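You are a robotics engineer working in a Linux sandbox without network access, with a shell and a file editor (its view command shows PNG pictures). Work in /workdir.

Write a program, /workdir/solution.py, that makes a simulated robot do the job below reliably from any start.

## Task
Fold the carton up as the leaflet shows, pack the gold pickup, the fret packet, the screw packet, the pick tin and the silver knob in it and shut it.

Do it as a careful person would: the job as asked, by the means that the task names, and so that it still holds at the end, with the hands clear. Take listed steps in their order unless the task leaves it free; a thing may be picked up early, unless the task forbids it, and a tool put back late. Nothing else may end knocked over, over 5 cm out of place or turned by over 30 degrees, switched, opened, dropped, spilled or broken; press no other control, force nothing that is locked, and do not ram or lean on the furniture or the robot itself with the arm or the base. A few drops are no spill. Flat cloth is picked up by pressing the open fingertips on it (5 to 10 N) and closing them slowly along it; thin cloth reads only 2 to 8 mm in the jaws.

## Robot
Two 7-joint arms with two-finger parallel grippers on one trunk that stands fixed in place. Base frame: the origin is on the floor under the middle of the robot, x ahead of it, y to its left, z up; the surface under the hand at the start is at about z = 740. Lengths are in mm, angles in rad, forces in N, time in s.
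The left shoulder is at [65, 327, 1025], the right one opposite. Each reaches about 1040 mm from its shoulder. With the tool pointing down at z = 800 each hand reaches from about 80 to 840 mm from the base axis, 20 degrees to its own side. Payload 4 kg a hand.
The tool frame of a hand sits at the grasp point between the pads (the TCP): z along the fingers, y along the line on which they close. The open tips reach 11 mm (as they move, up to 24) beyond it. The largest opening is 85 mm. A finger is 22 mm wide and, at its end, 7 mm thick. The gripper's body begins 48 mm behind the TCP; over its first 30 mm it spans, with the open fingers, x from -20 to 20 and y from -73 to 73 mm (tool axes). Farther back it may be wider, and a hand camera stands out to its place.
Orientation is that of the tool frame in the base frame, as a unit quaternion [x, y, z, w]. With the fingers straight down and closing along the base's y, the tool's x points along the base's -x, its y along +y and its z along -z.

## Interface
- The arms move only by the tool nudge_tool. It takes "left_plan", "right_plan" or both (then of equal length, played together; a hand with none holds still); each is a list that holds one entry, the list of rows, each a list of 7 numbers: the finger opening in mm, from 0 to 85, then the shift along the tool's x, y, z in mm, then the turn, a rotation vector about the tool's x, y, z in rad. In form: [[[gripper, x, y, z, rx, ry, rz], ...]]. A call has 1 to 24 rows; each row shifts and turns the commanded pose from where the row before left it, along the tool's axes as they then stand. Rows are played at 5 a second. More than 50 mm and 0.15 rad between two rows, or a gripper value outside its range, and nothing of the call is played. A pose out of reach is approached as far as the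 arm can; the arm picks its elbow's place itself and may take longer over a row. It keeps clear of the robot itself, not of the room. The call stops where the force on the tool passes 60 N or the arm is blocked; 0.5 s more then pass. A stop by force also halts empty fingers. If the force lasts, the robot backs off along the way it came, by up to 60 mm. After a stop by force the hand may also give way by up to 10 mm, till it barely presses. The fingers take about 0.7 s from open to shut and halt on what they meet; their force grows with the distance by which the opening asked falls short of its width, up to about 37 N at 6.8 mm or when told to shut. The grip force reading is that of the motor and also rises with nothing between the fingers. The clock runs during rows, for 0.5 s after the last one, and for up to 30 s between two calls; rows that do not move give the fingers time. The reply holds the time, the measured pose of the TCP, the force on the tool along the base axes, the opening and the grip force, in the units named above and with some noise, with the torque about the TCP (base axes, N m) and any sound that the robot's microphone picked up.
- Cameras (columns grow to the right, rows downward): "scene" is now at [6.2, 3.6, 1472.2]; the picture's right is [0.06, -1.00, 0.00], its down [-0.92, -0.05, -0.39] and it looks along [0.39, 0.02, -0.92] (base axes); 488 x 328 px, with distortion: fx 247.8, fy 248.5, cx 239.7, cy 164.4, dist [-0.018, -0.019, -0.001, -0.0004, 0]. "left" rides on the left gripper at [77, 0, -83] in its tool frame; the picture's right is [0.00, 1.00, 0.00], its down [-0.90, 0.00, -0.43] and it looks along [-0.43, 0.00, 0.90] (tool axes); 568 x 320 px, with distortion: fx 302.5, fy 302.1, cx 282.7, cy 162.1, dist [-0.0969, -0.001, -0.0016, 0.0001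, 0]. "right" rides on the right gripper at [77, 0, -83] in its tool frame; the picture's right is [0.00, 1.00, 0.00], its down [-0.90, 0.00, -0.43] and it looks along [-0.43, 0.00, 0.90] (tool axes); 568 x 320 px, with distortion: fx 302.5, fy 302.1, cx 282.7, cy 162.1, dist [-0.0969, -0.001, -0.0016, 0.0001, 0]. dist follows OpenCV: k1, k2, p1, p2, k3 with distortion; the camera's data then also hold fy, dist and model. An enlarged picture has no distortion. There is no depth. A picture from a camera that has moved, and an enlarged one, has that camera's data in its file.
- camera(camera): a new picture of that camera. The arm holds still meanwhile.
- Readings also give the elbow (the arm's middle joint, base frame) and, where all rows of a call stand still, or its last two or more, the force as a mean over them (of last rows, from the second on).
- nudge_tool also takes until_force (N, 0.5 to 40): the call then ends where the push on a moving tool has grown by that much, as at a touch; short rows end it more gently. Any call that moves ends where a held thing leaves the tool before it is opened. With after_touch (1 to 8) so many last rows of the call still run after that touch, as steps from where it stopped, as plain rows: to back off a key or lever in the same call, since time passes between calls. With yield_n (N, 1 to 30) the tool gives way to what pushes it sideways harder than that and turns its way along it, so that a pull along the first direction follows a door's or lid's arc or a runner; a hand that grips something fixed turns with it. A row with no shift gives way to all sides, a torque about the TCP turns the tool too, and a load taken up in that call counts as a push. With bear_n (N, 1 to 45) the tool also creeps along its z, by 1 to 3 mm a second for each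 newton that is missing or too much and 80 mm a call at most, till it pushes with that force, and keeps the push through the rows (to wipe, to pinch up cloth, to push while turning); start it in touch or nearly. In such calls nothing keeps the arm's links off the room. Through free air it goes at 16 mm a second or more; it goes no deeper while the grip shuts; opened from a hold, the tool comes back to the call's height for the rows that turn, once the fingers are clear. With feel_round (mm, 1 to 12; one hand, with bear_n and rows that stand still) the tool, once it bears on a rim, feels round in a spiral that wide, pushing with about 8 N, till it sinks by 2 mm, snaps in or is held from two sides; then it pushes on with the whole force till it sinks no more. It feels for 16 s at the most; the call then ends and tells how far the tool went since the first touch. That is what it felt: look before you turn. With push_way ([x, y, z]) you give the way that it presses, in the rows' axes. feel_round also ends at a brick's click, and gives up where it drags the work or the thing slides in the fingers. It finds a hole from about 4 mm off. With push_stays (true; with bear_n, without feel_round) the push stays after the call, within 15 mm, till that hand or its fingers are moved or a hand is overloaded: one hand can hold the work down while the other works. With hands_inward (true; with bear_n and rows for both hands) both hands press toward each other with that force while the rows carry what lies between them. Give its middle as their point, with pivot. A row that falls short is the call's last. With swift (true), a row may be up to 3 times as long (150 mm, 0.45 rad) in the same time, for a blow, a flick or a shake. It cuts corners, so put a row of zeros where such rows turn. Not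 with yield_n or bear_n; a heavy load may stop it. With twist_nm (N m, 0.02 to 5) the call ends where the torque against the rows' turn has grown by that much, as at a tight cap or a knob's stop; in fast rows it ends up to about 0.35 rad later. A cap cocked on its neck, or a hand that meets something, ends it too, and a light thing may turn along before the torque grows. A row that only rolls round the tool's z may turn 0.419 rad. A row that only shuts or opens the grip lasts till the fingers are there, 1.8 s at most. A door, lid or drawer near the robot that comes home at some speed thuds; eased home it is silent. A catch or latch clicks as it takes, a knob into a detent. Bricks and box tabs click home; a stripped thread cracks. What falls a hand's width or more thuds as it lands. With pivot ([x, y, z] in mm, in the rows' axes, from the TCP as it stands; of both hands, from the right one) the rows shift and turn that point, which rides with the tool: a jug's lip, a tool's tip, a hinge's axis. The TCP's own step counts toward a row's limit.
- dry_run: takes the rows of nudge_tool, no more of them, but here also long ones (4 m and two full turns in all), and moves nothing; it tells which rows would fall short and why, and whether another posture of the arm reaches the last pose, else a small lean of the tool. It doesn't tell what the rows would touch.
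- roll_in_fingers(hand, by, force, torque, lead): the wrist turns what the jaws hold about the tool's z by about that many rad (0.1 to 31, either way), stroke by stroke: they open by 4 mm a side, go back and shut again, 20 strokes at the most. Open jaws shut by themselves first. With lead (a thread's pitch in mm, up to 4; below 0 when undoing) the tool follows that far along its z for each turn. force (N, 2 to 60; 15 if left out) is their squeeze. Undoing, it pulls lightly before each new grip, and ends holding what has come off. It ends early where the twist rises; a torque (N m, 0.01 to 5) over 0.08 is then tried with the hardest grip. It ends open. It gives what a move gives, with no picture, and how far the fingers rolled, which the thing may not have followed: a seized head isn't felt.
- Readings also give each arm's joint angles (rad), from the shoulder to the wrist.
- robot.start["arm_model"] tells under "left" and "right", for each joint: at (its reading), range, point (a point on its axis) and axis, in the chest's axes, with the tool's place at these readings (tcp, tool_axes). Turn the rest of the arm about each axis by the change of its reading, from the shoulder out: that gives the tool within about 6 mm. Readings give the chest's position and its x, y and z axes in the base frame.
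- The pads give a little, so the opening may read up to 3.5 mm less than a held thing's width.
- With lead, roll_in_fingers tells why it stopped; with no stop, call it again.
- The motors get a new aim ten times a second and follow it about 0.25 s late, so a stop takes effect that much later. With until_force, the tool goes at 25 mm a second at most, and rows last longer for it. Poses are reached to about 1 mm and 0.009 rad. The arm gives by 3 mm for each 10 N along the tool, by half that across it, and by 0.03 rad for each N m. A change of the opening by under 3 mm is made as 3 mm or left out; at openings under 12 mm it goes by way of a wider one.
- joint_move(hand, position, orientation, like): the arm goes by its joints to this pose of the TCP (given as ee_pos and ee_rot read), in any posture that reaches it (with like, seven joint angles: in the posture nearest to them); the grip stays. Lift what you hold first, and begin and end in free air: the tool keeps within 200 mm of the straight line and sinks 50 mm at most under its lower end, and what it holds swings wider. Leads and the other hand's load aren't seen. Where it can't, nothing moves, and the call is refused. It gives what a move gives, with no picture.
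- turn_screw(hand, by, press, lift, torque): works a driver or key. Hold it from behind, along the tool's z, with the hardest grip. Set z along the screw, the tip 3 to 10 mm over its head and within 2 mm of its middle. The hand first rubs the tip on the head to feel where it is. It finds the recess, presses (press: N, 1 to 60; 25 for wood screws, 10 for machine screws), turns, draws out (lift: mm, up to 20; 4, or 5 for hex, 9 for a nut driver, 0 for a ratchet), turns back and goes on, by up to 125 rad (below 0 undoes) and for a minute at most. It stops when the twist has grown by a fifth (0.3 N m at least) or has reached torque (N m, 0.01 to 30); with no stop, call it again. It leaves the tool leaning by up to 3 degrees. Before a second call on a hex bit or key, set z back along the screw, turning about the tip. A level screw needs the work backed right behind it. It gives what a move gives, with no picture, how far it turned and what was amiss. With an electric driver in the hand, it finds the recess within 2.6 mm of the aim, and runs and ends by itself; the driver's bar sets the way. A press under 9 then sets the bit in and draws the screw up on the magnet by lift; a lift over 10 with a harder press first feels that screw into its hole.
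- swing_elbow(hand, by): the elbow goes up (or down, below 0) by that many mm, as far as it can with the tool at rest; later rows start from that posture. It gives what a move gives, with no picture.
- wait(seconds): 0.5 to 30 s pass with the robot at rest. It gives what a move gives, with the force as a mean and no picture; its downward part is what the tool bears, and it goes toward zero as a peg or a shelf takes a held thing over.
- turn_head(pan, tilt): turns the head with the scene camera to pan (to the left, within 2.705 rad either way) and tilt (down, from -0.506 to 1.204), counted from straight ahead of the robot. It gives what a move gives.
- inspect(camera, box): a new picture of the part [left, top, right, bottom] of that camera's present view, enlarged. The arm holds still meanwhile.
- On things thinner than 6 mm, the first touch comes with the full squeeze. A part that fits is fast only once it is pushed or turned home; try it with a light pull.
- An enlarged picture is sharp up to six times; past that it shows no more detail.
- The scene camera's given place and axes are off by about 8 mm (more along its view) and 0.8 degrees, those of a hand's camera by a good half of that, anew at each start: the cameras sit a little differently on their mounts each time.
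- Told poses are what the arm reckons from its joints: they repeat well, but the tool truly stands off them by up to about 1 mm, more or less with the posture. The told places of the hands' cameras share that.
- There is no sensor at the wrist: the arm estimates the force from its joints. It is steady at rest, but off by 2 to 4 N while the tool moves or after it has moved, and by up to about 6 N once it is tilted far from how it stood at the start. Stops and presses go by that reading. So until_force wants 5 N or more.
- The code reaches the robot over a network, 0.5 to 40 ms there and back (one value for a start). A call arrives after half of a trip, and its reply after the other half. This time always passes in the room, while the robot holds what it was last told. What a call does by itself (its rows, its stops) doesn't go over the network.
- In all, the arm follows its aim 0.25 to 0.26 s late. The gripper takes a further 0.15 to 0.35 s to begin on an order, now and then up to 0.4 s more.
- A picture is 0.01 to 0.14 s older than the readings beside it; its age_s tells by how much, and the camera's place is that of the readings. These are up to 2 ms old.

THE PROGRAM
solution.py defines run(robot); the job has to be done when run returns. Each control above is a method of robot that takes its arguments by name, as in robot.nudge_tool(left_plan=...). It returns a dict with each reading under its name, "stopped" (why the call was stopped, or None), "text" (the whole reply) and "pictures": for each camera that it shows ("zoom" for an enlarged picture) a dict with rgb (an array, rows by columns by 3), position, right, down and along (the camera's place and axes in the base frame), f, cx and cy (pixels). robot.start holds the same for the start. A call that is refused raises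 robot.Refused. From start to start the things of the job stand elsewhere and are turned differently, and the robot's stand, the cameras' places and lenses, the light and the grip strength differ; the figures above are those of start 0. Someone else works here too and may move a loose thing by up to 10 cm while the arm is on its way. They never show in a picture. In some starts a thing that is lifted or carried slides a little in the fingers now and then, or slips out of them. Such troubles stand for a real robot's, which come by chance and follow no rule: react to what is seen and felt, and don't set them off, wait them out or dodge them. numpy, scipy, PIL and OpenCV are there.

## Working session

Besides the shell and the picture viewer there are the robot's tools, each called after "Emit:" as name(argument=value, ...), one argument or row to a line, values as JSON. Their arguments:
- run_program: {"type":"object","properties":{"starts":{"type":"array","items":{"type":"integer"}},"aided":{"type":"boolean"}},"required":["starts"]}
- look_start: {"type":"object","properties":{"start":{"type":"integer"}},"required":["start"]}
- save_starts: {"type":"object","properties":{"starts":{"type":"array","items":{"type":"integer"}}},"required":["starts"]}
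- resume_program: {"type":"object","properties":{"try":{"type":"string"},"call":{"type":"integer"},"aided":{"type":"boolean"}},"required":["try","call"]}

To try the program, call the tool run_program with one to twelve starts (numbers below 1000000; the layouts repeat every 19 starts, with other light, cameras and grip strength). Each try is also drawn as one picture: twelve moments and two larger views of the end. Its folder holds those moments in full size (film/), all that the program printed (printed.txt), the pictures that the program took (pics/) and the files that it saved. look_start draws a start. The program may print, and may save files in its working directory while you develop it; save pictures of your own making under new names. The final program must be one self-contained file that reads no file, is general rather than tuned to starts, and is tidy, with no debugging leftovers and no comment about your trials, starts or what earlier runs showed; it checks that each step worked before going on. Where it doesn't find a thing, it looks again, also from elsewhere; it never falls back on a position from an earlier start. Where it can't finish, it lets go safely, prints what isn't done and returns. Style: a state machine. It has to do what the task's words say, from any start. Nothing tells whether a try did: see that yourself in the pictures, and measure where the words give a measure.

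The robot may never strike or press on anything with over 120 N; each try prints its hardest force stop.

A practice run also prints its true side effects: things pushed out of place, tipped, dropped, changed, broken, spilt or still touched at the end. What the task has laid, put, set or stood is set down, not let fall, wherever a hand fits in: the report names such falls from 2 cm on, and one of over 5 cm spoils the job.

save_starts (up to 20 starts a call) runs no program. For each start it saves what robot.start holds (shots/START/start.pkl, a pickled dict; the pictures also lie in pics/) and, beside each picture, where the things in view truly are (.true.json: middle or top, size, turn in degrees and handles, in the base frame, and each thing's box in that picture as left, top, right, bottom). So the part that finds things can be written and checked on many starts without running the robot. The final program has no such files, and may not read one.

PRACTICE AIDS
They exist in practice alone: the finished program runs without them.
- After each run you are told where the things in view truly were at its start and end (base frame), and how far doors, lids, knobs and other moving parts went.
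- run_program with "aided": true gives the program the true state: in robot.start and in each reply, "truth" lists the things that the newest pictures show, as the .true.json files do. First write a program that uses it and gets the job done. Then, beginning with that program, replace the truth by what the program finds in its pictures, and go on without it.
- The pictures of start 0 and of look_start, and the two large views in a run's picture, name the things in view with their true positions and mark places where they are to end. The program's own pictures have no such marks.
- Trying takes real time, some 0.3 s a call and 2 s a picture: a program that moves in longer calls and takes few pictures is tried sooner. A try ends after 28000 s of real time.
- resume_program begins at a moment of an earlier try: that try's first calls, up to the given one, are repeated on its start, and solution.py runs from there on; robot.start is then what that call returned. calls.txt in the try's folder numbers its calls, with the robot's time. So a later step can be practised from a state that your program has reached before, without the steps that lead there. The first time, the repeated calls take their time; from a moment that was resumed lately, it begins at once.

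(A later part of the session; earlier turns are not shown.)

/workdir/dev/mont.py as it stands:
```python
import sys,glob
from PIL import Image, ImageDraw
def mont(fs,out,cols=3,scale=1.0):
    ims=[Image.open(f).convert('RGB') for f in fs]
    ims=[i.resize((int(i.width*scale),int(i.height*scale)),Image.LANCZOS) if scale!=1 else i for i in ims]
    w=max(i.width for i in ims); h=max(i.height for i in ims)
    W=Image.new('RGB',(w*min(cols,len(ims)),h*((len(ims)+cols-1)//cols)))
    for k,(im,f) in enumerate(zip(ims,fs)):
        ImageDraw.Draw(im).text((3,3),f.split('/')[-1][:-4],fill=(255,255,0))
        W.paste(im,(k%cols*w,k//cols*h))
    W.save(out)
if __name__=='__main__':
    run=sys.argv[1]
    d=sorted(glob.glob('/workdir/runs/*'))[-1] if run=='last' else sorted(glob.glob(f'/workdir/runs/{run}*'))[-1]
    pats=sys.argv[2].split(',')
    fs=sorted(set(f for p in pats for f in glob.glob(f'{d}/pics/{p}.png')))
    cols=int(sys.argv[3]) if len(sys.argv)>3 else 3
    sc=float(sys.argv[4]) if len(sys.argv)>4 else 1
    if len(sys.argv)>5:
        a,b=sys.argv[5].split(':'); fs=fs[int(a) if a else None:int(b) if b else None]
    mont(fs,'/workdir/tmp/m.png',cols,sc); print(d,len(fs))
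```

Emit:
run_program(
  starts=[51,38,52,42,50,39],
  aided=true,
)

```text
start 51: the program ran to its end; ended at 590 s after 313 calls; force stops 0; side effects: none; picture: runs/056_start51/film.png
truly, at the start (base frame, mm): carton middle [514.0, 103.0, 741.0], turned -39.0 degrees; gold pickup middle [610.0, -132.0, 751.0], turned 9.0 degrees; carton inside top [515.0, 104.0, 743.0], turned -39.0 degrees; fret packet middle [696.0, -16.0, 749.0], turned -71.0 degrees; screw packet middle [847.0, -117.0, 750.0], turned -176.0 degrees; pick tin middle [799.0, 61.0, 748.0], turned 49.0 degrees; silver knob middle [810.0, -52.0, 750.0], turned 28.0 degrees; carton back wall middle [572.0, 175.0, 741.0], turned to -0.0 degrees (shut 90.0, open 0.0); carton left back ear middle [474.0, 253.0, 741.0], turned to 0.0 degrees (shut 90.0, open 0.0); carton left side middle [416.0, 181.0, 741.0], turned to 0.0 degrees (shut 90.0, open 0.0); carton lid middle [627.0, 244.0, 741.0], turned to -0.0 degrees (shut 90.0, open 0.0); carton left lid wing middle [539.0, 318.0, 741.0], turned to 0.0 degrees (shut 90.0, open 0.0); carton front wall middle [456.0, 30.0, 741.0], turned to -0.0 degrees (shut 90.0, open 0.0); carton left front ear middle [357.0, 107.0, 741.0], turned to -0.0 degrees (shut 90.0, open 0.0); carton right back ear middle [669.0, 97.0, 741.0], turned to 0.0 degrees (shut 90.0, open 0.0); carton right side middle [612.0, 25.0, 741.0], turned to 0.0 degrees (shut 90.0, open 0.0)
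truly, at the end (base frame, mm): carton middle [481.0, 163.0, 741.0], turned -76.0 degrees; gold pickup middle [610.0, -132.0, 751.0], turned 9.0 degrees; carton inside top [483.0, 164.0, 743.0], turned -76.0 degrees; fret packet middle [696.0, -16.0, 749.0], turned -71.0 degrees; screw packet middle [847.0, -117.0, 750.0], turned -176.0 degrees; pick tin middle [799.0, 61.0, 748.0], turned 49.0 degrees; silver knob middle [810.0, -52.0, 750.0], turned 28.0 degrees; carton left side middle [450.0, 284.0, 742.0], turned to 0.0 degrees (shut 90.0, open 0.0); carton right side middle [513.0, 42.0, 742.0], turned to 0.1 degrees (shut 90.0, open 0.0); carton left back ear middle [540.0, 307.0, 742.0], turned to 0.3 degrees (shut 90.0, open 0.0); carton right front ear middle [421.0, 19.0, 742.0], turned to 0.0 degrees (shut 90.0, open 0.0); carton front wall middle [392.0, 140.0, 742.0], turned to 0.0 degrees (shut 90.0, open 0.0); carton wall top middle [366.0, 134.0, 742.0], turned to 0.0 degrees (shut 90.0, open 0.0); carton left front ear middle [358.0, 261.0, 742.0], turned to 0.0 degrees (shut 90.0, open 0.0); carton inner wall middle [340.0, 127.0, 742.0], turned to -0.0 degrees (shut 90.0, open 0.0); carton back wall middle [571.0, 186.0, 741.0], turned to -0.0 degrees (shut 90.0, open 0.0)
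truly, parts that move: carton back wall turns from 90 (shut) to 0 (open) degrees: -0 at the start, -0 to -0 on the way, -0 at the end; carton left back ear turns from 90 (shut) to 0 (open) degrees: 0 at the start, 0 to 0.3 on the way, 0.3 at the end; carton left side turns from 90 (shut) to 0 (open) degrees: 0 at the start, 0 to 0.2 on the way, 0 at the end; carton lid turns from 90 (shut) to 0 (open) degrees: -0 at the start, -0 to -0 on the way, -0 at the end; carton left lid wing turns from 90 (shut) to 0 (open) degrees: 0 at the start, 0 to 0 on the way, 0 at the end; carton front wall turns from 90 (shut) to 0 (open) degrees: -0 at the start, -0 to -0 on the way, 0 at the end; carton left front ear turns from 90 (shut) to 0 (open) degrees: -0 at the start, -0 to -0 on the way, 0 at the end; carton right back ear turns from 90 (shut) to 0 (open) degrees: 0 at the start, 0 to 0.1 on the way, 0.1 at the end
Gave up: placing the carton failed 30 times. Not done: place_blank, calibrate, fold_sides, fold_ears, raise_front, lock_front, place_box, crease_lid, raise_lid, pack, check_packing, shut.
1210s  {}

start 38: the program did not end by itself; ended at 14588 s after 19685 calls; force stops 0; side effects: spares is still touched; picture: runs/056_start38/film.png
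truly, at the start (base frame, mm): carton middle [385.0, 260.0, 741.0], turned -110.0 degrees; gold pickup middle [607.0, -20.0, 751.0], turned 160.0 degrees; carton inside top [386.0, 259.0, 743.0], turned -110.0 degrees; fret packet middle [343.0, -54.0, 749.0], turned -101.0 degrees; screw packet middle [458.0, -96.0, 750.0], turned 148.0 degrees; pick tin middle [441.0, 31.0, 748.0], turned -151.0 degrees; silver knob middle [373.0, 57.0, 750.0], turned -70.0 degrees; thumbwheel post middle [490.0, -244.0, 760.0], turned -90.0 degrees; thumbwheel post middle [490.0, -288.0, 760.0], turned -90.0 degrees; amber volume knob middle [420.0, -225.0, 748.0], turned -90.0 degrees; knurled gold stud middle [490.0, -332.0, 756.0], turned -90.0 degrees; black tone knob middle [420.0, -281.0, 748.0], turned -90.0 degrees; saddle bridge middle [560.0, -310.0, 746.0], turned 0.0 degrees; gold tailpiece middle [612.0, -310.0, 747.0], turned 0.0 degrees; carton left back ear middle [515.0, 345.0, 741.0], turned to 0.0 degrees (shut 90.0, open 0.0); carton left side middle [428.0, 377.0, 741.0], turned to 0.0 degrees (shut 90.0, open 0.0)
truly, at the end (base frame, mm): carton middle [456.0, 259.0, 741.0], turned -101.0 degrees; gold pickup middle [607.0, -20.0, 751.0], turned 160.0 degrees; carton inside top [458.0, 259.0, 743.0], turned -101.0 degrees; fret packet middle [343.0, -54.0, 749.0], turned -101.0 degrees; screw packet middle [458.0, -96.0, 750.0], turned 148.0 degrees; pick tin middle [441.0, 31.0, 748.0], turned -151.0 degrees; silver knob middle [373.0, 57.0, 750.0], turned -70.0 degrees; carton back wall middle [547.0, 242.0, 742.0], turned to 0.4 degrees (shut 90.0, open 0.0); carton left back ear middle [536.0, 325.0, 769.0], turned to 87.8 degrees (shut 90.0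, open 0.0); carton right back ear middle [506.0, 168.0, 770.0], turned to 89.7 degrees (shut 90.0, open 0.0); carton inner wall middle [312.0, 286.0, 742.0], turned to 0.0 degrees (shut 90.0, open 0.0); carton wall top middle [338.0, 281.0, 742.0], turned to 0.0 degrees (shut 90.0, open 0.0); carton front wall middle [365.0, 276.0, 742.0], turned to -0.0 degrees (shut 90.0, open 0.0); carton left side middle [476.0, 363.0, 765.0], turned to 79.2 degrees (shut 90.0, open 0.0); carton right front ear middle [368.0, 195.0, 770.0], turned to 71.0 degrees (shut 90.0, open 0.0); carton right side middle [436.0, 155.0, 765.0], turned to 78.0 degrees (shut 90.0, open 0.0)
truly, parts that move: carton left back ear turns from 90 (shut) to 0 (open) degrees: 0 at the start, -25.4 to 161.2 on the way, 87.8 at the end; carton left side turns from 90 (shut) to 0 (open) degrees: 0 at the start, 0 to 145.2 on the way, 79.2 at the end; carton left front ear turns from 90 (shut) to 0 (open) degrees: -0 at the start, -25.4 to 150.6 on the way, 76.7 at the end; carton inner wall turns from 90 (shut) to 0 (open) degrees: -0 at the start, -0 to -0 on the way, 0 at the end; carton wall top turns from 90 (shut) to 0 (open) degrees: -0 at the start, -0 to -0 on the way, 0 at the end; carton front wall turns from 90 (shut) to 0 (open) degrees: -0 at the start, -0 to -0 on the way, -0 at the end; carton right side turns from 90 (shut) to 0 (open) degrees: 0 at the start, 0 to 143.7 on the way, 78 at the end; carton right back ear turns from 90 (shut) to 0 (open) degrees: 0 at the start, -21.2 to 163.6 on the way, 89.7 at the end

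start 52: the program did not end by itself; ended at 12830 s after 15615 calls; force stops 0; side effects: spares right side is still touched; sp knob is still touched; picture: runs/056_start52/film.png
truly, at the start (base frame, mm): carton middle [511.0, 166.0, 741.0], turned -82.0 degrees; gold pickup middle [638.0, -195.0, 751.0], turned -97.0 degrees; carton inside top [512.0, 166.0, 743.0], turned -82.0 degrees; fret packet middle [576.0, -68.0, 749.0], turned 77.0 degrees; screw packet middle [324.0, -63.0, 750.0], turned -50.0 degrees; pick tin middle [418.0, -88.0, 748.0], turned 30.0 degrees; silver knob middle [441.0, -158.0, 750.0], turned 164.0 degrees; carton left side middle [493.0, 290.0, 741.0], turned to 0.0 degrees (shut 90.0, open 0.0); carton front wall middle [419.0, 153.0, 741.0], turned to -0.0 degrees (shut 90.0, open 0.0); carton back wall middle [602.0, 180.0, 741.0], turned to -0.0 degrees (shut 90.0, open 0.0); carton left front ear middle [399.0, 276.0, 741.0], turned to -0.0 degrees (shut 90.0, open 0.0); carton left back ear middle [584.0, 303.0, 741.0], turned to 0.0 degrees (shut 90.0, open 0.0); carton wall top middle [392.0, 149.0, 741.0], turned to -0.0 degrees (shut 90.0, open 0.0); thumbwheel post middle [490.0, -394.0, 760.0], turned -90.0 degrees; amber volume knob middle [420.0, -375.0, 748.0], turned -90.0 degrees; carton inner wall middle [366.0, 145.0, 741.0], turned to 0.0 degrees (shut 90.0, open 0.0)
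truly, at the end (base frame, mm): carton middle [364.0, 478.0, 755.0], turned -88.0 degrees; gold pickup middle [400.0, 514.0, 763.0], turned -86.0 degrees; carton inside top [366.0, 478.0, 756.0], turned -88.0 degrees; fret packet middle [400.0, 464.0, 759.0], turned -178.0 degrees; screw packet middle [369.0, 412.0, 764.0], turned 5.0 degrees; pick tin middle [414.0, 421.0, 756.0], turned 53.0 degrees; silver knob middle [347.0, 365.0, 767.0], turned 167.0 degrees; carton right side middle [372.0, 376.0, 776.0], turned to 88.6 degrees (shut 90.0, open 0.0); carton right front ear middle [306.0, 403.0, 787.0], turned to 89.9 degrees (shut 90.0, open 0.0); carton right back ear middle [438.0, 405.0, 766.0], turned to 84.1 degrees (shut 90.0, open 0.0); carton inner wall middle [307.0, 475.0, 789.0], turned to 96.1 degrees (shut 90.0, open 0.0); carton wall top middle [307.0, 475.0, 812.0], turned to 83.0 degrees (shut 90.0, open 0.0); carton front wall middle [300.0, 475.0, 789.0], turned to 89.4 degrees (shut 90.0, open 0.0); carton back wall middle [453.0, 482.0, 756.0], turned to 38.5 degrees (shut 90.0, open 0.0); carton right lid wing middle [527.0, 386.0, 812.0], turned to 92.5 degrees (shut 90.0, open 0.0); carton left front ear middle [300.0, 548.0, 791.0], turned to 89.6 degrees (shut 90.0, open 0.0)
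truly, parts that move: carton left side turns from 90 (shut) to 0 (open) degrees: 0 at the start, 0 to 146.1 on the way, 89.5 at the end; carton front wall turns from 90 (shut) to 0 (open) degrees: -0 at the start, -0.1 to 90.5 on the way, 89.4 at the end; carton back wall turns from 90 (shut) to 0 (open) degrees: -0 at the start, -0.1 to 44.8 on the way, 38.5 at the end; carton left front ear turns from 90 (shut) to 0 (open) degrees: -0 at the start, -27.8 to 153.1 on the way, 89.6 at the end; carton left back ear turns from 90 (shut) to 0 (open) degrees: 0 at the start, -27.8 to 163.3 on the way, 95.5 at the end; carton wall top turns from 90 (shut) to 0 (open) degrees: -0 at the start, -0 to 97.5 on the way, 83 at the end; carton inner wall turns from 90 (shut) to 0 (open) degrees: 0 at the start, 0 to 109.4 on the way, 96.1 at the end; carton right side turns from 90 (shut) to 0 (open) degrees: 0 at the start, 0 to 144.2 on the way, 88.6 at the end
pack: stopped in row 11 (right hand): the held thing left the tool
solution.py:637: RuntimeWarning: invalid value encountered in scalar divide
  return (body[inside] + 0.2 * own[inside]).sum() / max(inside.sum(), 1) + 0.3 * (inside * body).sum() / body.sum()

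start 42: the program ran to its end; ended at 797 s after 382 calls; force stops 0; side effects: none; picture: runs/056_start42/film.png
truly, at the start (base frame, mm): carton middle [620.0, 238.0, 741.0], turned -166.0 degrees; gold pickup middle [837.0, 38.0, 751.0], turned 25.0 degrees; carton inside top [620.0, 237.0, 743.0], turned -166.0 degrees; fret packet middle [737.0, -211.0, 749.0], turned -107.0 degrees; screw packet middle [570.0, -92.0, 750.0], turned 135.0 degrees; pick tin middle [823.0, -101.0, 748.0], turned -120.0 degrees; silver knob middle [619.0, -148.0, 750.0], turned -55.0 degrees; carton right side middle [498.0, 208.0, 741.0], turned to 0.0 degrees (shut 90.0, open 0.0); carton right front ear middle [476.0, 300.0, 741.0], turned to -0.0 degrees (shut 90.0, open 0.0); carton right back ear middle [521.0, 119.0, 741.0], turned to 0.0 degrees (shut 90.0, open 0.0); carton front wall middle [597.0, 328.0, 741.0], turned to -0.0 degrees (shut 90.0, open 0.0); carton wall top middle [591.0, 354.0, 741.0], turned to -0.0 degrees (shut 90.0, open 0.0); carton inner wall middle [585.0, 380.0, 741.0], turned to 0.0 degrees (shut 90.0, open 0.0); carton back wall middle [642.0, 148.0, 741.0], turned to -0.0 degrees (shut 90.0, open 0.0); carton right lid wing middle [553.0, 33.0, 741.0], turned to 0.0 degrees (shut 90.0, open 0.0); carton lid middle [663.0, 63.0, 741.0], turned to -0.0 degrees (shut 90.0, open 0.0)
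truly, at the end (base frame, mm): carton middle [399.0, 181.0, 741.0], turned -91.0 degrees; gold pickup middle [838.0, 38.0, 751.0], turned 24.0 degrees; carton inside top [401.0, 181.0, 743.0], turned -91.0 degrees; fret packet middle [737.0, -211.0, 749.0], turned -107.0 degrees; screw packet middle [374.0, 125.0, 753.0], turned 179.0 degrees; pick tin middle [823.0, -101.0, 748.0], turned -120.0 degrees; silver knob middle [366.0, 232.0, 753.0], turned -42.0 degrees; amber volume knob middle [845.0, -251.0, 748.0], turned -45.0 degrees; knurled switch nut middle [827.0, -332.0, 743.0], turned -45.0 degrees; thumbwheel post middle [908.0, -215.0, 760.0], turned -45.0 degrees; black tone knob middle [885.0, -291.0, 748.0], turned -45.0 degrees; thumbwheel post middle [939.0, -246.0, 760.0], turned -45.0 degrees; amber volume knob middle [924.0, -330.0, 748.0], turned -45.0 degrees; switch tip middle [884.0, -389.0, 749.0], turned -45.0 degrees; knurled gold stud middle [970.0, -277.0, 756.0], turned -45.0 degrees; saddle bridge middle [1004.0, -212.0, 746.0], turned 45.0 degrees
truly, parts that move: carton right side turns from 90 (shut) to 0 (open) degrees: 0 at the start, 0 to 144.1 on the way, 89.1 at the end; carton right front ear turns from 90 (shut) to 0 (open) degrees: -0 at the start, -22.5 to 152 on the way, 89.6 at the end; carton right back ear turns from 90 (shut) to 0 (open) degrees: 0 at the start, -22.5 to 164.1 on the way, 96.1 at the end; carton front wall turns from 90 (shut) to 0 (open) degrees: -0 at the start, -0.1 to 90.5 on the way, 89.4 at the end; carton wall top turns from 90 (shut) to 0 (open) degrees: -0 at the start, -0 to 97.2 on the way, 88.9 at the end; carton inner wall turns from 90 (shut) to 0 (open) degrees: 0 at the start, 0 to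 99.7 on the way, 90.2 at the end; carton back wall turns from 90 (shut) to 0 (open) degrees: -0 at the start, -0.1 to 44.9 on the way, 44.6 at the end; carton right lid wing turns from 90 (shut) to 0 (open) degrees: 0 at the start, 0 to 160.4 on the way, 95 at the end
pack: the fret packet is no longer where it was seen
pack: the fret packet is no longer where it was seen
pack: the fret packet is no longer where it was seen
pack: the fret packet is no longer where it was seen
pack: the fret packet is no longer where it was seen
pack: the fret packet is no longer where it was seen
pack: the fret packet is no longer where it was seen
pack: the fret packet is no longer where it was seen
pack: the fret packet is no longer where it was seen
Gave up: recovering in pack failed 8 times. Not done: pack, check_packing, shut.
1560s  {'taking the fret packet': 8, 'recovering in pack': 8}

start 50: the program ran to its end; ended at 656 s after 294 calls; force stops 0; side effects: none; picture: runs/056_start50/film.png
truly, at the start (base frame, mm): carton middle [421.0, -4.0, 741.0], turned -108.0 degrees; gold pickup middle [458.0, -215.0, 751.0], turned 95.0 degrees; carton inside top [423.0, -4.0, 743.0], turned -108.0 degrees; fret packet middle [477.0, -323.0, 749.0], turned 134.0 degrees; screw packet middle [338.0, -339.0, 750.0], turned 138.0 degrees; pick tin middle [567.0, -275.0, 748.0], turned 76.0 degrees; silver knob middle [522.0, -189.0, 750.0], turned 17.0 degrees; knurled gold stud middle [490.0, -576.0, 756.0], turned -90.0 degrees; knurled gold stud middle [490.0, -532.0, 756.0], turned -90.0 degrees; thumbwheel post middle [490.0, -488.0, 760.0], turned -90.0 degrees; carton front wall middle [333.0, 25.0, 741.0], turned to -0.0 degrees (shut 90.0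, open 0.0); carton wall top middle [308.0, 34.0, 741.0], turned to -0.0 degrees (shut 90.0, open 0.0); saddle bridge middle [560.0, -510.0, 746.0], turned 0.0 degrees; thumbwheel post middle [490.0, -444.0, 760.0], turned -90.0 degrees; amber volume knob middle [420.0, -537.0, 748.0], turned -90.0 degrees; carton inner wall middle [283.0, 42.0, 741.0], turned to -0.0 degrees (shut 90.0, open 0.0)
truly, at the end (base frame, mm): carton middle [399.0, 169.0, 741.0], turned -89.0 degrees; gold pickup middle [413.0, 225.0, 754.0], turned 91.0 degrees; carton inside top [401.0, 169.0, 743.0], turned -89.0 degrees; fret packet middle [408.0, 171.0, 752.0], turned -179.0 degrees; screw packet middle [373.0, 112.0, 753.0], turned -180.0 degrees; pick tin middle [427.0, 113.0, 751.0], turned 92.0 degrees; silver knob middle [365.0, 218.0, 753.0], turned 33.0 degrees; carton left lid wing middle [402.0, 264.0, 771.0], turned to 94.7 degrees (shut 90.0, open 0.0); carton left side middle [398.0, 270.0, 765.0], turned to 89.4 degrees (shut 90.0, open 0.0); carton right side middle [400.0, 67.0, 765.0], turned to 89.1 degrees (shut 90.0, open 0.0); carton right lid wing middle [403.0, 74.0, 771.0], turned to 97.7 degrees (shut 90.0, open 0.0); carton left back ear middle [462.0, 245.0, 765.0], turned to 94.1 degrees (shut 90.0, open 0.0); carton left front ear middle [332.0, 241.0, 765.0], turned to 89.6 degrees (shut 90.0, open 0.0); carton right back ear middle [463.0, 94.0, 765.0], turned to 94.4 degrees (shut 90.0, open 0.0); carton right front ear middle [334.0, 95.0, 765.0], turned to 89.6 degrees (shut 90.0, open 0.0); carton lid middle [405.0, 169.0, 789.0], turned to 91.9 degrees (shut 90.0, open 0.0)
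truly, parts that move: carton front wall turns from 90 (shut) to 0 (open) degrees: -0 at the start, -0.1 to 90.5 on the way, 89.4 at the end; carton wall top turns from 90 (shut) to 0 (open) degrees: -0 at the start, -0 to 96.5 on the way, 88.7 at the end; carton inner wall turns from 90 (shut) to 0 (open) degrees: -0 at the start, -0 to 108.2 on the way, 90.5 at the end; carton right side turns from 90 (shut) to 0 (open) degrees: 0 at the start, 0 to 144.4 on the way, 89.1 at the end; carton left side turns from 90 (shut) to 0 (open) degrees: 0 at the start, 0 to 146.5 on the way, 89.4 at the end; carton left front ear turns from 90 (shut) to 0 (open) degrees: -0 at the start, -27.9 to 151.2 on the way, 89.6 at the end; carton right back ear turns from 90 (shut) to 0 (open) degrees: 0 at the start, -23.1 to 163.3 on the way, 94.4 at the end; carton back wall turns from 90 (shut) to 0 (open) degrees: -0 at the start, -0.1 to 90.7 on the way, 88.2 at the end
1287s LBE=94 LFE=90 LW=95 LS=89 L=92 RBE=94 RFE=90 RW=98 RS=89 {}

start 39: the program ran to its end; ended at 724 s after 337 calls; force stops 0; side effects: none; picture: runs/056_start39/film.png
truly, at the start (base frame, mm): carton middle [463.0, 108.0, 741.0], turned -71.0 degrees; gold pickup middle [594.0, -141.0, 751.0], turned -159.0 degrees; carton inside top [465.0, 108.0, 743.0], turned -71.0 degrees; fret packet middle [710.0, -81.0, 749.0], turned -155.0 degrees; screw packet middle [805.0, -185.0, 750.0], turned -13.0 degrees; pick tin middle [838.0, 70.0, 748.0], turned 38.0 degrees; silver knob middle [731.0, -167.0, 750.0], turned 85.0 degrees; carton back wall middle [551.0, 138.0, 741.0], turned to -0.0 degrees (shut 90.0, open 0.0); carton left back ear middle [509.0, 256.0, 741.0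], turned to 0.0 degrees (shut 90.0, open 0.0); carton left side middle [422.0, 226.0, 741.0], turned to 0.0 degrees (shut 90.0, open 0.0); carton lid middle [633.0, 167.0, 741.0], turned to -0.0 degrees (shut 90.0, open 0.0); carton left lid wing middle [598.0, 276.0, 741.0], turned to 0.0 degrees (shut 90.0, open 0.0); carton front wall middle [376.0, 77.0, 741.0], turned to -0.0 degrees (shut 90.0, open 0.0); carton left front ear middle [332.0, 194.0, 741.0], turned to -0.0 degrees (shut 90.0, open 0.0); carton right back ear middle [591.0, 20.0, 741.0], turned to 0.0 degrees (shut 90.0, open 0.0); carton right side middle [505.0, -10.0, 741.0], turned to 0.0 degrees (shut 90.0, open 0.0)
truly, at the end (base frame, mm): carton middle [397.0, 176.0, 741.0], turned -87.0 degrees; gold pickup middle [411.0, 234.0, 754.0], turned -87.0 degrees; carton inside top [399.0, 177.0, 743.0], turned -87.0 degrees; fret packet middle [411.0, 179.0, 752.0], turned 3.0 degrees; screw packet middle [378.0, 118.0, 753.0], turned 3.0 degrees; pick tin middle [430.0, 121.0, 751.0], turned 57.0 degrees; silver knob middle [361.0, 224.0, 753.0], turned 103.0 degrees; carton left lid wing middle [396.0, 272.0, 771.0], turned to 94.1 degrees (shut 90.0, open 0.0); carton left side middle [392.0, 278.0, 765.0], turned to 89.1 degrees (shut 90.0, open 0.0); carton right lid wing middle [407.0, 81.0, 771.0], turned to 93.3 degrees (shut 90.0, open 0.0); carton left back ear middle [459.0, 255.0, 765.0], turned to 90.3 degrees (shut 90.0, open 0.0); carton right side middle [403.0, 75.0, 765.0], turned to 89.1 degrees (shut 90.0, open 0.0); care case middle [407.0, 583.0, 756.0], turned -45.0 degrees; carton right front ear middle [336.0, 100.0, 765.0], turned to 89.6 degrees (shut 90.0, open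 0.0); carton right back ear middle [467.0, 105.0, 765.0], turned to 90.4 degrees (shut 90.0, open 0.0); carton lid middle [404.0, 177.0, 789.0], turned to 92.2 degrees (shut 90.0, open 0.0)
truly, parts that move: carton back wall turns from 90 (shut) to 0 (open) degrees: -0 at the start, -0.1 to 90.7 on the way, 87.4 at the end; carton left back ear turns from 90 (shut) to 0 (open) degrees: 0 at the start, -27.9 to 161.8 on the way, 90.3 at the end; carton left side turns from 90 (shut) to 0 (open) degrees: 0 at the start, 0 to 146.6 on the way, 89.1 at the end; carton lid turns from 90 (shut) to 0 (open) degrees: -0 at the start, -1.3 to 92.2 on the way, 92.2 at the end; carton left lid wing turns from 90 (shut) to 0 (open) degrees: 0 at the start, 0 to 162.9 on the way, 94.1 at the end; carton front wall turns from 90 (shut) to 0 (open) degrees: -0 at the start, -0 to 94.6 on the way, 89.4 at the end; carton left front ear turns from 90 (shut) to 0 (open) degrees: -0 at the start, -27.9 to 150.5 on the way, 89.6 at the end; carton right back ear turns from 90 (shut) to 0 (open) degrees: 0 at the start, -21.4 to 162.7 on the way, 90.4 at the end
pack: the gold pickup isn't in the jaws
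1409s LBE=90 LW=94 LS=89 L=92 RBE=90 RFE=90 RW=93 RS=89 {'taking the gold pickup': 1, 'taking the screw packet': 1, 'taking the pick tin': 1}
```

```bash
cd /workdir; ./lg 056_start38 | head -150 | tail -32 | cut -c1-200; wc -l runs/056_start38/log.txt; du -sh runs/056_*
```

```text
      RS 74/85 BAD
== fold_ears call 174 t=381
   joints 178 fly:182 < jump:178 < park:1183 < look:1219 < fold_ears:1504 left [-13.  -6.  12. 108.   1.  77. 175.]
   fit [ 451.7  259.5 -100.7] share 0.89 err [-1.3 -0.5  0.3] tilt 0 | LFE=-11 RBE=-8 RFE=-8 RS=85
      LS 78/None 
      RS 74/85 BAD
      LBE 94/None 
== fold_ears call 183 t=409
   joints 187 fly:182 < jump:178 < park:1183 < look:1219 < fold_ears:1504 left [-12.  -6.  13. 108.   1.  77. 175.]
   fit [ 451.6  259.4 -100.7] share 0.91 err [-1.4 -0.6  0.3] tilt 0 | LFE=-11 RBE=96 RFE=-8 RS=77
      LS 78/None 
      RS 74/77 
      LBE 94/None 
      RBE 96/96 
== fold_ears call 191 t=432
   joints 195 fly:182 < jump:178 < park:1183 < look:1219 < fold_ears:1504 left [-12.  -6.  13. 108.   1.  77. 175.]
   fit [ 451.9  259.7 -100.7] share 0.90 err [-1.1 -0.3  0.3] tilt 0 | LFE=77 RBE=96 RFE=-8 RS=77
      LS 82/None 
      RS 74/77 
      LFE 78/77 
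      LBE 92/None 
      RBE 96/96 
== fold_ears call 199 t=454
   joints 203 fly:182 < jump:178 < park:1183 < look:1219 < fold_ears:1504 left [-14.  -6.  12. 108.   1.  77. 176.]
   fit [ 451.9  259.7 -100.8] share 0.94 err [-1.1 -0.3  0.2] tilt 0 | LFE=77 RBE=96 RFE=78 RS=80
      LS 82/None 
      RS 76/80 
      LFE 78/77 
      RFE 78/78 
      LBE 92/None 
      RBE 96/96 
== raise_front call 204 t=465
19626 runs/056_start38/log.txt
25M	runs/056_start38
29M	runs/056_start39
40M	runs/056_start42
26M	runs/056_start50
47M	runs/056_start51
36M	runs/056_start52
```

```bash
cd /workdir; ./lg 056_start38 | sed -n '150,166p' | cut -c1-260; echo ...; ./lg 056_start38 | tail -2 | cut -c1-260; echo; ./lg 056_start52 | sed -n '/== raise_lid/,$p' | head -75 | cut -c1-230;  ./lg 056_start52 | tail -2 | cut -c1-260
```

```text
== raise_front call 204 t=465
   joints 208 fly:182 < jump:178 < park:1183 < look:1219 < raise_front:150 left [-14.  -6.  11. 108.   1.  77. 175.]
   fit [ 451.9  259.7 -100.8] share 0.94 err [-1.1 -0.3  0.2] tilt 0 | LFE=77 RBE=96 RFE=78 RS=80
   > 211 take_up:1276 < raise_front:1513 right hand out of reach, approached as far as the arm can: row 1 (row 1: the arm would meet the other arm; short by 32.0 mm and 0.0 rad)
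   > 212 take_up:1276 < raise_front:1513 right hand out of reach, approached as far as the arm can: row 1 (row 1: the arm would meet the other arm; short by 26.0 mm and 0.0 rad)
   > 213 take_up:1276 < raise_front:1513 right hand out of reach, approached as far as the arm can: row 1 (row 1: the arm would meet the other arm; short by 27.0 mm and 0.0 rad)
   > 214 take_up:1276 < raise_front:1513 right hand out of reach, approached as far as the arm can: row 1 (row 1: the arm would meet the other arm; short by 27.0 mm and 0.0 rad)
   > 215 take_up:1276 < raise_front:1513 right hand out of reach, approached as far as the arm can: row 1 (row 1: the arm would meet the other arm; short by 27.0 mm and 0.0 rad)
   > 216 take_up:1276 < raise_front:1513 right hand out of reach, approached as far as the arm can: row 1 (row 1: the arm would meet the other arm; short by 27.0 mm and 0.0 rad)
   > 217 take_up:1276 < raise_front:1513 right hand out of reach, approached as far as the arm can: row 1 (row 1: the arm would meet the other arm; short by 27.0 mm and 0.0 rad)
   > 218 take_up:1276 < raise_front:1513 right hand out of reach, approached as far as the arm can: row 1 (row 1: the arm would meet the other arm; short by 27.0 mm and 0.0 rad)
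   > 219 take_up:1276 < raise_front:1513 right hand out of reach, approached as far as the arm can: row 1 (row 1: the arm would meet the other arm; short by 27.0 mm and 0.0 rad)
   > 220 take_up:1276 < raise_front:1513 right hand out of reach, approached as far as the arm can: row 1 (row 1: the arm would meet the other arm; short by 27.0 mm and 0.0 rad)
   > 221 take_up:1276 < raise_front:1513 right hand out of reach, approached as far as the arm can: row 1 (row 1: the arm would meet the other arm; short by 27.0 mm and 0.0 rad)
   > 222 take_up:1276 < raise_front:1513 right hand out of reach, approached as far as the arm can: row 1 (row 1: the arm would meet the other arm; short by 27.0 mm and 0.0 rad)
   > 223 take_up:1276 < raise_front:1513 right hand out of reach, approached as far as the arm can: row 1 (row 1: the arm would meet the other arm; short by 27.0 mm and 0.0 rad)
   > 224 take_up:1276 < raise_front:1513 right hand out of reach, approached as far as the arm can: row 1 (row 1: the arm would meet the other arm; short by 27.0 mm and 0.0 rad)
...
   > 19683 take_up:1276 < raise_front:1513 right hand out of reach, approached as far as the arm can: row 1 (row 1: the arm would meet the other arm; short by 27.0 mm and 0.0 rad)
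   > 19684 take_up:1276 < raise_front:1513 right hand out of reach, approached as far as the arm can: row 1 (row 1: the arm would meet the other arm; short by 27.0 mm and 0.0 rad)

== raise_lid call 154 t=364
   fit [400.6 174.4 -87.7] share 1.00 err [-0.4  0.4  0.3] tilt 0 | IW=89 LBE=96 LFE=90 LW=98 LS=90 RBE=95 RFE=90 RS=89 WT=90
   joints 160 raise_lid:1599 left [-25.  28. -65. 143. 103.  48.  53.]
== raise_lid call 164 t=398
   fit [401.5 176.3 -87.9] share 1.00 err [0.5 0.3 0.1] tilt 0 | LBE=96 LFE=90 LW=95 LS=90 RBE=95 RFE=90 RW=99 RS=89 WT=90
      BW 48/None L 0/None F 48/None 
== pack call 166 t=401
   joints 167 fly:182 < park:1180 < map_table:1234 < pack:1615 right [-12.  -6.  13. 108.   1.  77. 175.]
   fit [401.3 176.4 -87.9] share 1.00 err [0.3 0.4 0.1] tilt 0 | LS=90
   items pick 1.00 [-1.5  0.8] | screw 1.00 [-0.4  0.3] | silver 0.96 [-1.1  2.2] | gold 0.95 [-0.8  1.2] | fret 0.92 [0.1 1.2]
   items pick 1.00 [0.7 1.6]
   pick pick tin [418.7 -86.4   0. ] yaw -105 (0, 0) 44 70
   moved pick tin [418.0, -88.0, 748.0] -> [431.0, 122.0, 751.0] tilt 0
   items pick 0.90 [2.5 1.3]
== pack call 183 t=432
   joints 184 fly:182 < park:1180 < map_table:1234 < pack:1615 right [ -6.  -6.  19. 108.   2.  77. 174.]
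   fit [401.3 176.2 -87.9] share 1.00 err [0.3 0.2 0.1] tilt 0 | LS=90
   items screw 1.00 [-0.4  0.3] | silver 0.96 [-1.6  1.1] | gold 0.95 [-1.   0.9] | fret 0.90 [0.5 1.3]
   items silver 0.94 [1.6 1.5]
   pick silver knob [ 442.6 -156.5    0. ] yaw -105 (0, 0) 19 45
   STOP 196 fly:182 < set_down:1400 < pack:1625 stopped in row 11 (right hand): the held thing left the tool; 
   HITCH stopped in row 11 (right hand): the held thing left the tool
== pack call 198 t=456
   joints 199 fly:182 < park:1180 < map_table:1234 < pack:1615 right [  6.  -7.  30. 109.   3.  77. 172.]
   moved silver knob [441.0, -158.0, 750.0] -> [380.0, 62.0, 750.0] tilt 0
   fit [401.3 178.2 -88.4] share 0.97 err [ 0.3  0.2 -0.4] tilt 0 | LS=90
   items screw 1.00 [0.1 0.2] | gold 0.95 [-0.9  1.3] | fret 0.90 [0.6 1.2] | silver 0.83 [-1.2  0.7]
   items gold 0.95 [1.  1.4]
   pick gold pickup [ 639.  -193.6   83. ] yaw -97 (0, 0) 37 63
   moved gold pickup [638.0, -195.0, 751.0] -> [414.0, 236.0, 754.0] tilt 0
   items pick 0.92 [2.6 1. ] | gold 0.87 [2.4 2.3]
== pack call 215 t=488
   joints 216 fly:182 < park:1180 < map_table:1234 < pack:1615 right [ 15.  -8.  36. 109.   5.  77. 170.]
   fit [401.3 178.1 -88.4] share 0.96 err [ 0.3  0.1 -0.4] tilt 0 | LS=90
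   items screw 1.00 [ 0.1 -0.2] | fret 0.91 [0.6 1.4] | silver 0.86 [-1.2  0.7]
   items silver 0.88 [0.8 2.4]
   pick silver knob [380.8  64.4   0. ] yaw -90 (0, 0) 19 45
   moved gold pickup [414.0, 236.0, 754.0] -> [399.0, 399.0, 754.0] tilt 0
   moved pick tin [431.0, 123.0, 751.0] -> [417.0, 286.0, 751.0] tilt 0
   moved silver knob [380.0, 62.0, 750.0] -> [366.0, 227.0, 750.0] tilt 0
   items silver 0.52 [-0.  -0.6]
== pack call 232 t=523
   joints 233 fly:182 < park:1180 < map_table:1234 < pack:1615 right [ 14.  -8.  36. 109.   5.  77. 171.]
   fit [391.5 184.  -88.4] share 0.10 err [   4.5 -156.    -0.4] tilt 0 | FW=89 IW=89 LBE=96 LFE=90 LW=95 LS=90 WT=90
   fit [387.3 341.2 -88.3] share 0.63 err [ 0.3  1.2 -0.3] tilt 0 | FW=89 IW=89 LBE=96 LFE=90 LW=95 LS=90 WT=90
   items screw 1.00 [ 0.1 -0.3] | fret 0.91 [-0.2  1.2] | silver 0.63 [0.4 0.6]
   items screw 1.00 [0.3 0.9]
   pick screw packet [324.3 -62.1  39. ] yaw -141 (0, 0) 36 62
   > 251 look_in_box:1444 < pack:1627 right hand out of reach, approached as far as the arm can: row 2 (row 2: joint 4 at its end (1 is at the shoulder); short by 24.0 mm and 0.0 rad)
   joints 251 look_in_box:1444 < pack:1627 right [ 65.  76. -13.   1.  13. 103. 117.]
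   > 252 look_in_box:1444 < pack:1627 right hand out of reach, approached as far as the arm can: row 1 (row 1: joint 4 at its end (1 is at the shoulder); short by 23.0 mm and 0.017 rad)
   joints 252 look_in_box:1444 < pack:1627 right [ 65.  76. -13.   1.  12. 103. 117.]
   moved screw packet [324.0, -63.0, 750.0] -> [366.0, 285.0, 753.0] tilt 0
   items screw 0.92 [2.5 0. ] | gold 0.73 [2.9 1.7] | pick 0.53 [ 3.  -0.1]
== pack call 253 t=557
   > 254 fly:182 < park:1180 < map_table:1234 < pack:1615 right hand out of reach, approached as far as the arm can: row 1 (row 1: joint 4 at its end (1 is at the shoulder); short by 20.0 mm and 0.0 rad)
   joints 254 fly:182 < park:1180 < map_table:1234 < pack:1615 right [ 65.  74. -12.   2.  12. 103. 117.]
   > 255 fly:182 < park:1180 < map_table:1234 < pack:1615 right hand out of reach, approached as far as the arm can: row 1 (row 1: joint 4 at its end (1 is at the shoulder); short by 13.0 mm and 0.0 rad)
   joints 255 fly:182 < park:1180 < map_table:1234 < pack:1615 right [ 65.  73. -12.   4.  12. 103. 117.]
   > 256 fly:182 < park:1180 < map_table:1234 < pack:1615 right hand out of reach, approached as far as the arm can: row 1 (row 1: joint 4 at its end (1 is at the shoulder); short by 30.0 mm and 0.017 rad)
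   joints 256 fly:182 < park:1180 < map_table:1234 < pack:1615 right [ 65.  73. -11.   1.  11. 104. 117.]
   joints 257 fly:182 < park:1180 < map_table:1234 < pack:1615 right [  1.  -7.  25. 109.   3.  77. 173.]
   fit [387.5 341.3 -88.2] share 0.62 err [ 0.5  1.3 -0.2] tilt 0 | FW=89 IW=89 LBE=96 LFE=90 LW=95 LS=90 WT=90
   items fret 0.91 [-0.4  1.3] | silver 0.66 [0.2 0.5]
   items fret 0.95 [ 1.6 -0.2]
   pick fret packet [577.6 -68.2 166. ] yaw -194 (0, 0) 30 56
   > 269 fly:182 < set_down:1400 < pack:1625 right hand out of reach, approached as far as the arm can: row 23 (row 23: joint 4 at its end (1 is at the shoulder); short by 33.0 mm and 0.0 rad)
   joints 269 fly:182 < set_down:1400 < pack:1625 right [ 62.  80. -11.   2.  11.  98. 119.]
   > 270 fly:182 < set_down:1400 < pack:1625 right hand out of reach, approached as far as the arm can: row 1 (row 1: joint 4 at its end (1 is at the shoulder); short by 30.0 mm and 0.017 rad)
   joints 270 fly:182 < set_down:1400 < pack:1625 right [ 62.  80. -11.   1.  11.  98. 119.]
   > 271 set_down:1402 < pack:1625 right hand out of reach, approached as far as the arm can: row 2 (row 2: joint 4 at its end (1 is at the shoulder); short by 12.0 mm and 0.0 rad)
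   joints 271 set_down:1402 < pack:1625 right [ 62.  81. -11.   1.  11.  97. 119.]
   > 272 set_down:1402 < pack:1625 right hand out of reach, approached as far as the arm can: row 1 (row 1: joint 4 at its end (1 is at the shoulder); short by 6.0 mm and 0.0 rad)
   joints 272 set_down:1402 < pack:1625 right [ 62.  82. -11.   1.  11.  96. 119.]
   > 273 set_down:1402 < pack:1625 right hand out of reach, approached as far as the arm can: row 2 (row 2: joint 4 at its end (1 is at the shoulder); short by 11.0 mm and 0.017 rad)
   > 15615 set_down:1402 < pack:1625 right hand out of reach, approached as far as the arm can: row 1 (row 1: joint 4 at its end (1 is at the shoulder); short by 8.0 mm and 0.035 rad)
   joints 15615 set_down:1402 < pack:1625 right [ 69.  83.  45.   3. -45.  91. 115.]
```

```bash
cd /workdir; ./lg 056_start51 | grep -vE "joints|items" | sed -n '1,60p' | cut -c1-150; ./lg 056_start42 | sed -n '/pick screw/,$p' | sed -n '5,22p' | cut -c1-220
```

```text
== survey call 0 t=0
   fit [520.2 119.3 -38.8] share 0.81 err [ 6.2 16.3  0.2] tilt 0 | 
== place_blank call 7 t=12
   fit [520.2 119.3 -38.8] share 0.81 err [ 6.2 16.3  0.2] tilt 0 | 
   route [470.2 179.3 -86.8] 24 unfit 0.4 risk 0 []
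== place_blank call 15 t=28
   fit [490.8 152.  -65.7] share 0.10 err [-10.2  20.  -13.7] tilt 0 | 
   fit [505.1 147.  -52.3] share 0.97 err [ 4.1 15.  -0.3] tilt 0 | 
   route [470.2 179.3 -86.8] 16 unfit 0.4 risk 0 []
== place_blank call 27 t=49
   fit [472.1 178.9 -81.8] share 0.14 err [-17.9  22.9 -15.8] tilt 0 | 
   fit [494.4 171.5 -66. ] share 0.97 err [ 4.4 15.5 -0. ] tilt 0 | 
   route [470.2 179.3 -86.8] 9 unfit 0.4 risk 0 []
== place_blank call 38 t=68
   fit [469.9 183.7 -85.6] share 0.13 err [-18.1  22.7 -15.6] tilt 0 | 
   fit [492.2 176.4 -70.2] share 0.97 err [ 4.2 15.4 -0.2] tilt 0 | 
   route [470.2 179.3 -86.8] 7 unfit 0.4 risk 0 []
== place_blank call 49 t=85
   fit [470.2 184.1 -86.7] share 0.14 err [-16.8  22.1 -14.7] tilt 0 | 
   fit [491.1 177.1 -71.6] share 0.97 err [ 4.1 15.1  0.4] tilt 0 | 
   route [470.2 179.3 -86.8] 7 unfit 1.9 risk 1 []
== place_blank call 60 t=102
   fit [471.  183.9 -86.8] share 0.16 err [-16.   21.9 -14.8] tilt 0 | 
   fit [490.9 177.1 -71.8] share 0.97 err [ 3.9 15.1  0.2] tilt 0 | 
   route [470.2 179.3 -86.8] 7 unfit 0.4 risk 0 []
== place_blank call 71 t=121
   fit [470.5 184.1 -86.9] share 0.14 err [-16.5  22.1 -14.9] tilt 0 | 
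   fit [490.9 177.1 -72. ] share 0.97 err [ 3.9 15.1  0. ] tilt 0 | 
   route [470.2 179.3 -86.8] 7 unfit 0.4 risk 0 []
== place_blank call 82 t=139
   fit [470.2 184.7 -87.3] share 0.14 err [-15.8  22.7 -15.3] tilt 0 | 
   fit [490.7 177.1 -72.1] share 0.96 err [ 4.7 15.1 -0.1] tilt 0 | 
   route [470.2 179.3 -86.8] 7 unfit 0.4 risk 0 []
== place_blank call 93 t=158
   fit [470.5 184.5 -87.3] share 0.15 err [-15.5  22.5 -15.3] tilt 0 | 
   fit [490.5 177.1 -72.2] share 0.97 err [ 4.5 15.1 -0.2] tilt 0 | 
   route [470.2 179.3 -86.8] 7 unfit 0.4 risk 0 []
== place_blank call 104 t=175
   fit [470.8 184.4 -87.4] share 0.15 err [-15.2  22.4 -14.4] tilt 0 | 
   fit [490.1 177.3 -72.6] share 0.97 err [ 4.1 15.3  0.4] tilt 0 | 
   route [470.2 179.3 -86.8] 7 unfit 1.3 risk 0 []
== place_blank call 115 t=193
   fit [471.1 184.1 -87.5] share 0.13 err [-13.9  22.1 -14.5] tilt 0 | 
   fit [489.3 177.5 -73.2] share 0.97 err [ 4.3 15.5 -0.2] tilt 0 | 
   route [470.2 179.3 -86.8] 6 unfit 0.4 risk 0 []
== place_blank call 126 t=213
   fit [470.9 184.6 -87.9] share 0.13 err [-14.1  22.6 -14.9] tilt 0 | 
   fit [489.1 177.6 -73.3] share 0.97 err [ 4.1 15.6 -0.3] tilt 0 | 
   route [470.2 179.3 -86.8] 6 unfit 0.4 risk 0 []
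== place_blank call 137 t=234
   fit [472.8 181.3 -86.8] share 0.10 err [-12.2  19.3 -12.8] tilt 0 | 
   fit [488.9 177.6 -73.5] share 0.97 err [ 3.9 15.6  0.5] tilt 0 | 
   route [470.2 179.3 -86.8] 6 unfit 0.4 risk 0 []
== place_blank call 148 t=254
   fit [474.3 179.7 -85.1] share 0.08 err [ -9.7  17.7 -11.1] tilt 0 | 
   fit [488.7 177.6 -73.6] share 0.97 err [ 4.7 15.6  0.4] tilt 0 | 
   route [470.2 179.3 -86.8] 6 unfit 0.4 risk 0 []
== place_blank call 159 t=276
   fit [474.6 179.8 -84.7] share 0.09 err [ -9.4  17.8 -10.7] tilt 0 | 
   fit [488.5 177.7 -73.8] share 0.97 err [ 4.5 15.7  0.2] tilt 0 | 
   fit [398.1 180.  -90.6] share 1.00 err [-0.9 -1.   0.4] tilt 0 | FW=89 IW=90 LBE=95 LFE=90 LW=95 LS=90 F=47 WT=89
   items pick 1.00 [-1.4  1.9] | gold 0.92 [-3.7  2.6] | fret 0.86 [-0.2  2.2]
   items 
   HITCH the fret packet is no longer where it was seen
== pack call 309 t=693
   joints 310 fly:182 < park:1180 < map_table:1234 < pack:1615 right [ 14.  -7.  36. 109.   5.  78. 171.]
   fit [398.1 180.1 -90.5] share 1.00 err [-0.9 -0.9  0.5] tilt 0 | FW=89 IW=90 LBE=95 LFE=90 LW=95 LS=90 F=47 WT=89
   items pick 1.00 [-2.8  2.3] | gold 0.93 [-3.9  2.2] | fret 0.87 [-0.4  2.3]
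   items 
   HITCH the fret packet is no longer where it was seen
== pack call 318 t=707
   joints 319 fly:182 < park:1180 < map_table:1234 < pack:1615 right [ 14.  -8.  36. 109.   4.  77. 170.]
   fit [398.1 180.  -90.6] share 1.00 err [-0.9 -1.   0.4] tilt 0 | FW=89 IW=90 LBE=95 LFE=90 LW=95 LS=90 F=47 WT=89
   items pick 1.00 [-0.8  1.6] | gold 0.93 [-3.2  2.1] | fret 0.86 [-0.2  2.1]
   items 
   HITCH the fret packet is no longer where it was seen
== pack call 327 t=721
   joints 328 fly:182 < park:1180 < map_table:1234 < pack:1615 right [ 11.  -8.  34. 109.   4.  77. 171.]
```

```bash
cd /workdir; ls runs/056_start42/pics | grep right.png | tr '\n' ' '; ls runs/056_start38/film | tail -3; python - <<'EOF'
import sys; sys.path.insert(0,'dev')
from mont import mont
import glob
fs=sorted(glob.glob('runs/056_start42/pics/*_right.png'))
mont([fs[-1],sorted(glob.glob('runs/056_start38/film/*.png'))[-1]],'tmp/m.png',2,1.0)
EOF
./lg 056_start39 | sed -n '/== pack/,$p' | grep -E "pick |HITCH|moved|STOP" | cut -c1-150; for s in 52 42 50 39 38; do echo $s $(./lg 056_start$s | grep -c "== place_blank"); done
```

```text
000_right.png 136_right.png 138_right.png 141_right.png 316_right.png 325_right.png 333_right.png 343_right.png 351_right.png 361_right.png 370_right.png 379_right.png 389_right.png 398_right.png 407_right.png 416_right.png 426_right.png 09_10946s.png
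10_12769s.png
11_14588s.png
   items screw 1.00 [ 0.8 -0.4] | pick 0.99 [-1.3 -0.1] | silver 0.94 [ 0.3 -0.4] | gold 0.91 [0.8 0.2] | fret 0.89 [ 0.9 -0.7]
   pick silver knob [ 731.3 -166.2    0. ] yaw -105 (0, 0) 19 45
   moved silver knob [731.0, -167.0, 750.0] -> [363.0, 224.0, 753.0] tilt 0
   items screw 0.99 [-0.2 -0. ] | pick 0.99 [-1.2 -0.1] | gold 0.92 [0.2 0.5] | fret 0.90 [ 0.8 -0.8]
   pick gold pickup [ 594.3 -139.6   21. ] yaw -159 (0, 0) 37 63
   HITCH the gold pickup isn't in the jaws
   moved gold pickup [594.0, -141.0, 751.0] -> [586.0, -80.0, 751.0] tilt 0
   items pick 1.00 [-1.3 -0.1] | screw 0.99 [ 0.7 -0.4] | gold 0.94 [-0.2 -0.5] | fret 0.89 [ 1. -1.]
   pick gold pickup [586.3 -79.7  22. ] yaw -158 (0, 0) 37 63
   moved gold pickup [586.0, -80.0, 751.0] -> [412.0, 233.0, 754.0] tilt 0
   items pick 1.00 [-1.3 -0.1] | screw 0.98 [-0.4 -0.4] | fret 0.90 [1.1 0.3]
   pick fret packet [709.8 -80.8 115. ] yaw -245 (0, 0) 30 56
   moved fret packet [710.0, -81.0, 749.0] -> [412.0, 178.0, 752.0] tilt 0
   items pick 1.00 [-1.2 -0.1] | screw 0.98 [0.7 0.1]
   pick screw packet [ 805.5 -184.2   78. ] yaw -102 (0, -10) 36 62
   moved screw packet [805.0, -185.0, 750.0] -> [712.0, -209.0, 750.0] tilt 0
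   items screw 1.00 [ 0.8 -0.3] | pick 0.99 [-0.3  0. ]
   pick screw packet [ 712.2 -208.2   77. ] yaw -103 (0, 0) 36 62
   moved screw packet [712.0, -209.0, 750.0] -> [379.0, 118.0, 753.0] tilt 0
   items pick 1.00 [-1.1 -0.1]
   items pick 1.00 [-1.   0.5]
   pick pick tin [837.   70.5   0. ] yaw -240 (0, 30) 44 70
   moved pick tin [838.0, 70.0, 748.0] -> [651.0, -29.0, 748.0] tilt 0
   items pick 0.98 [ 0.6 -0. ]
   items pick 1.00 [0.9 0. ]
   pick pick tin [651.9 -29.    0. ] yaw -105 (0, 0) 44 70
   moved pick tin [651.0, -29.0, 748.0] -> [431.0, 121.0, 751.0] tilt 0
   items fret 0.95 [2.1 0.2] | screw 0.85 [ 2.2 -1.5] | silver 0.79 [ 1.7 -0.4] | pick 0.75 [ 4.3 -1.2] | gold 0.70 [2.  1.1]
   items fret 0.94 [1.7 1. ] | screw 0.86 [ 1.8 -1.6] | gold 0.74 [1.5 0.4] | silver 0.72 [2.2 0.7] | pick 0.67 [ 4.9 -2.2]
   STOP 329 tuck_lid:1686 < shut:1651 stopped in row 4 (left hand): the held thing left the tool; 
52 3
42 9
50 4
39 5
38 11
```

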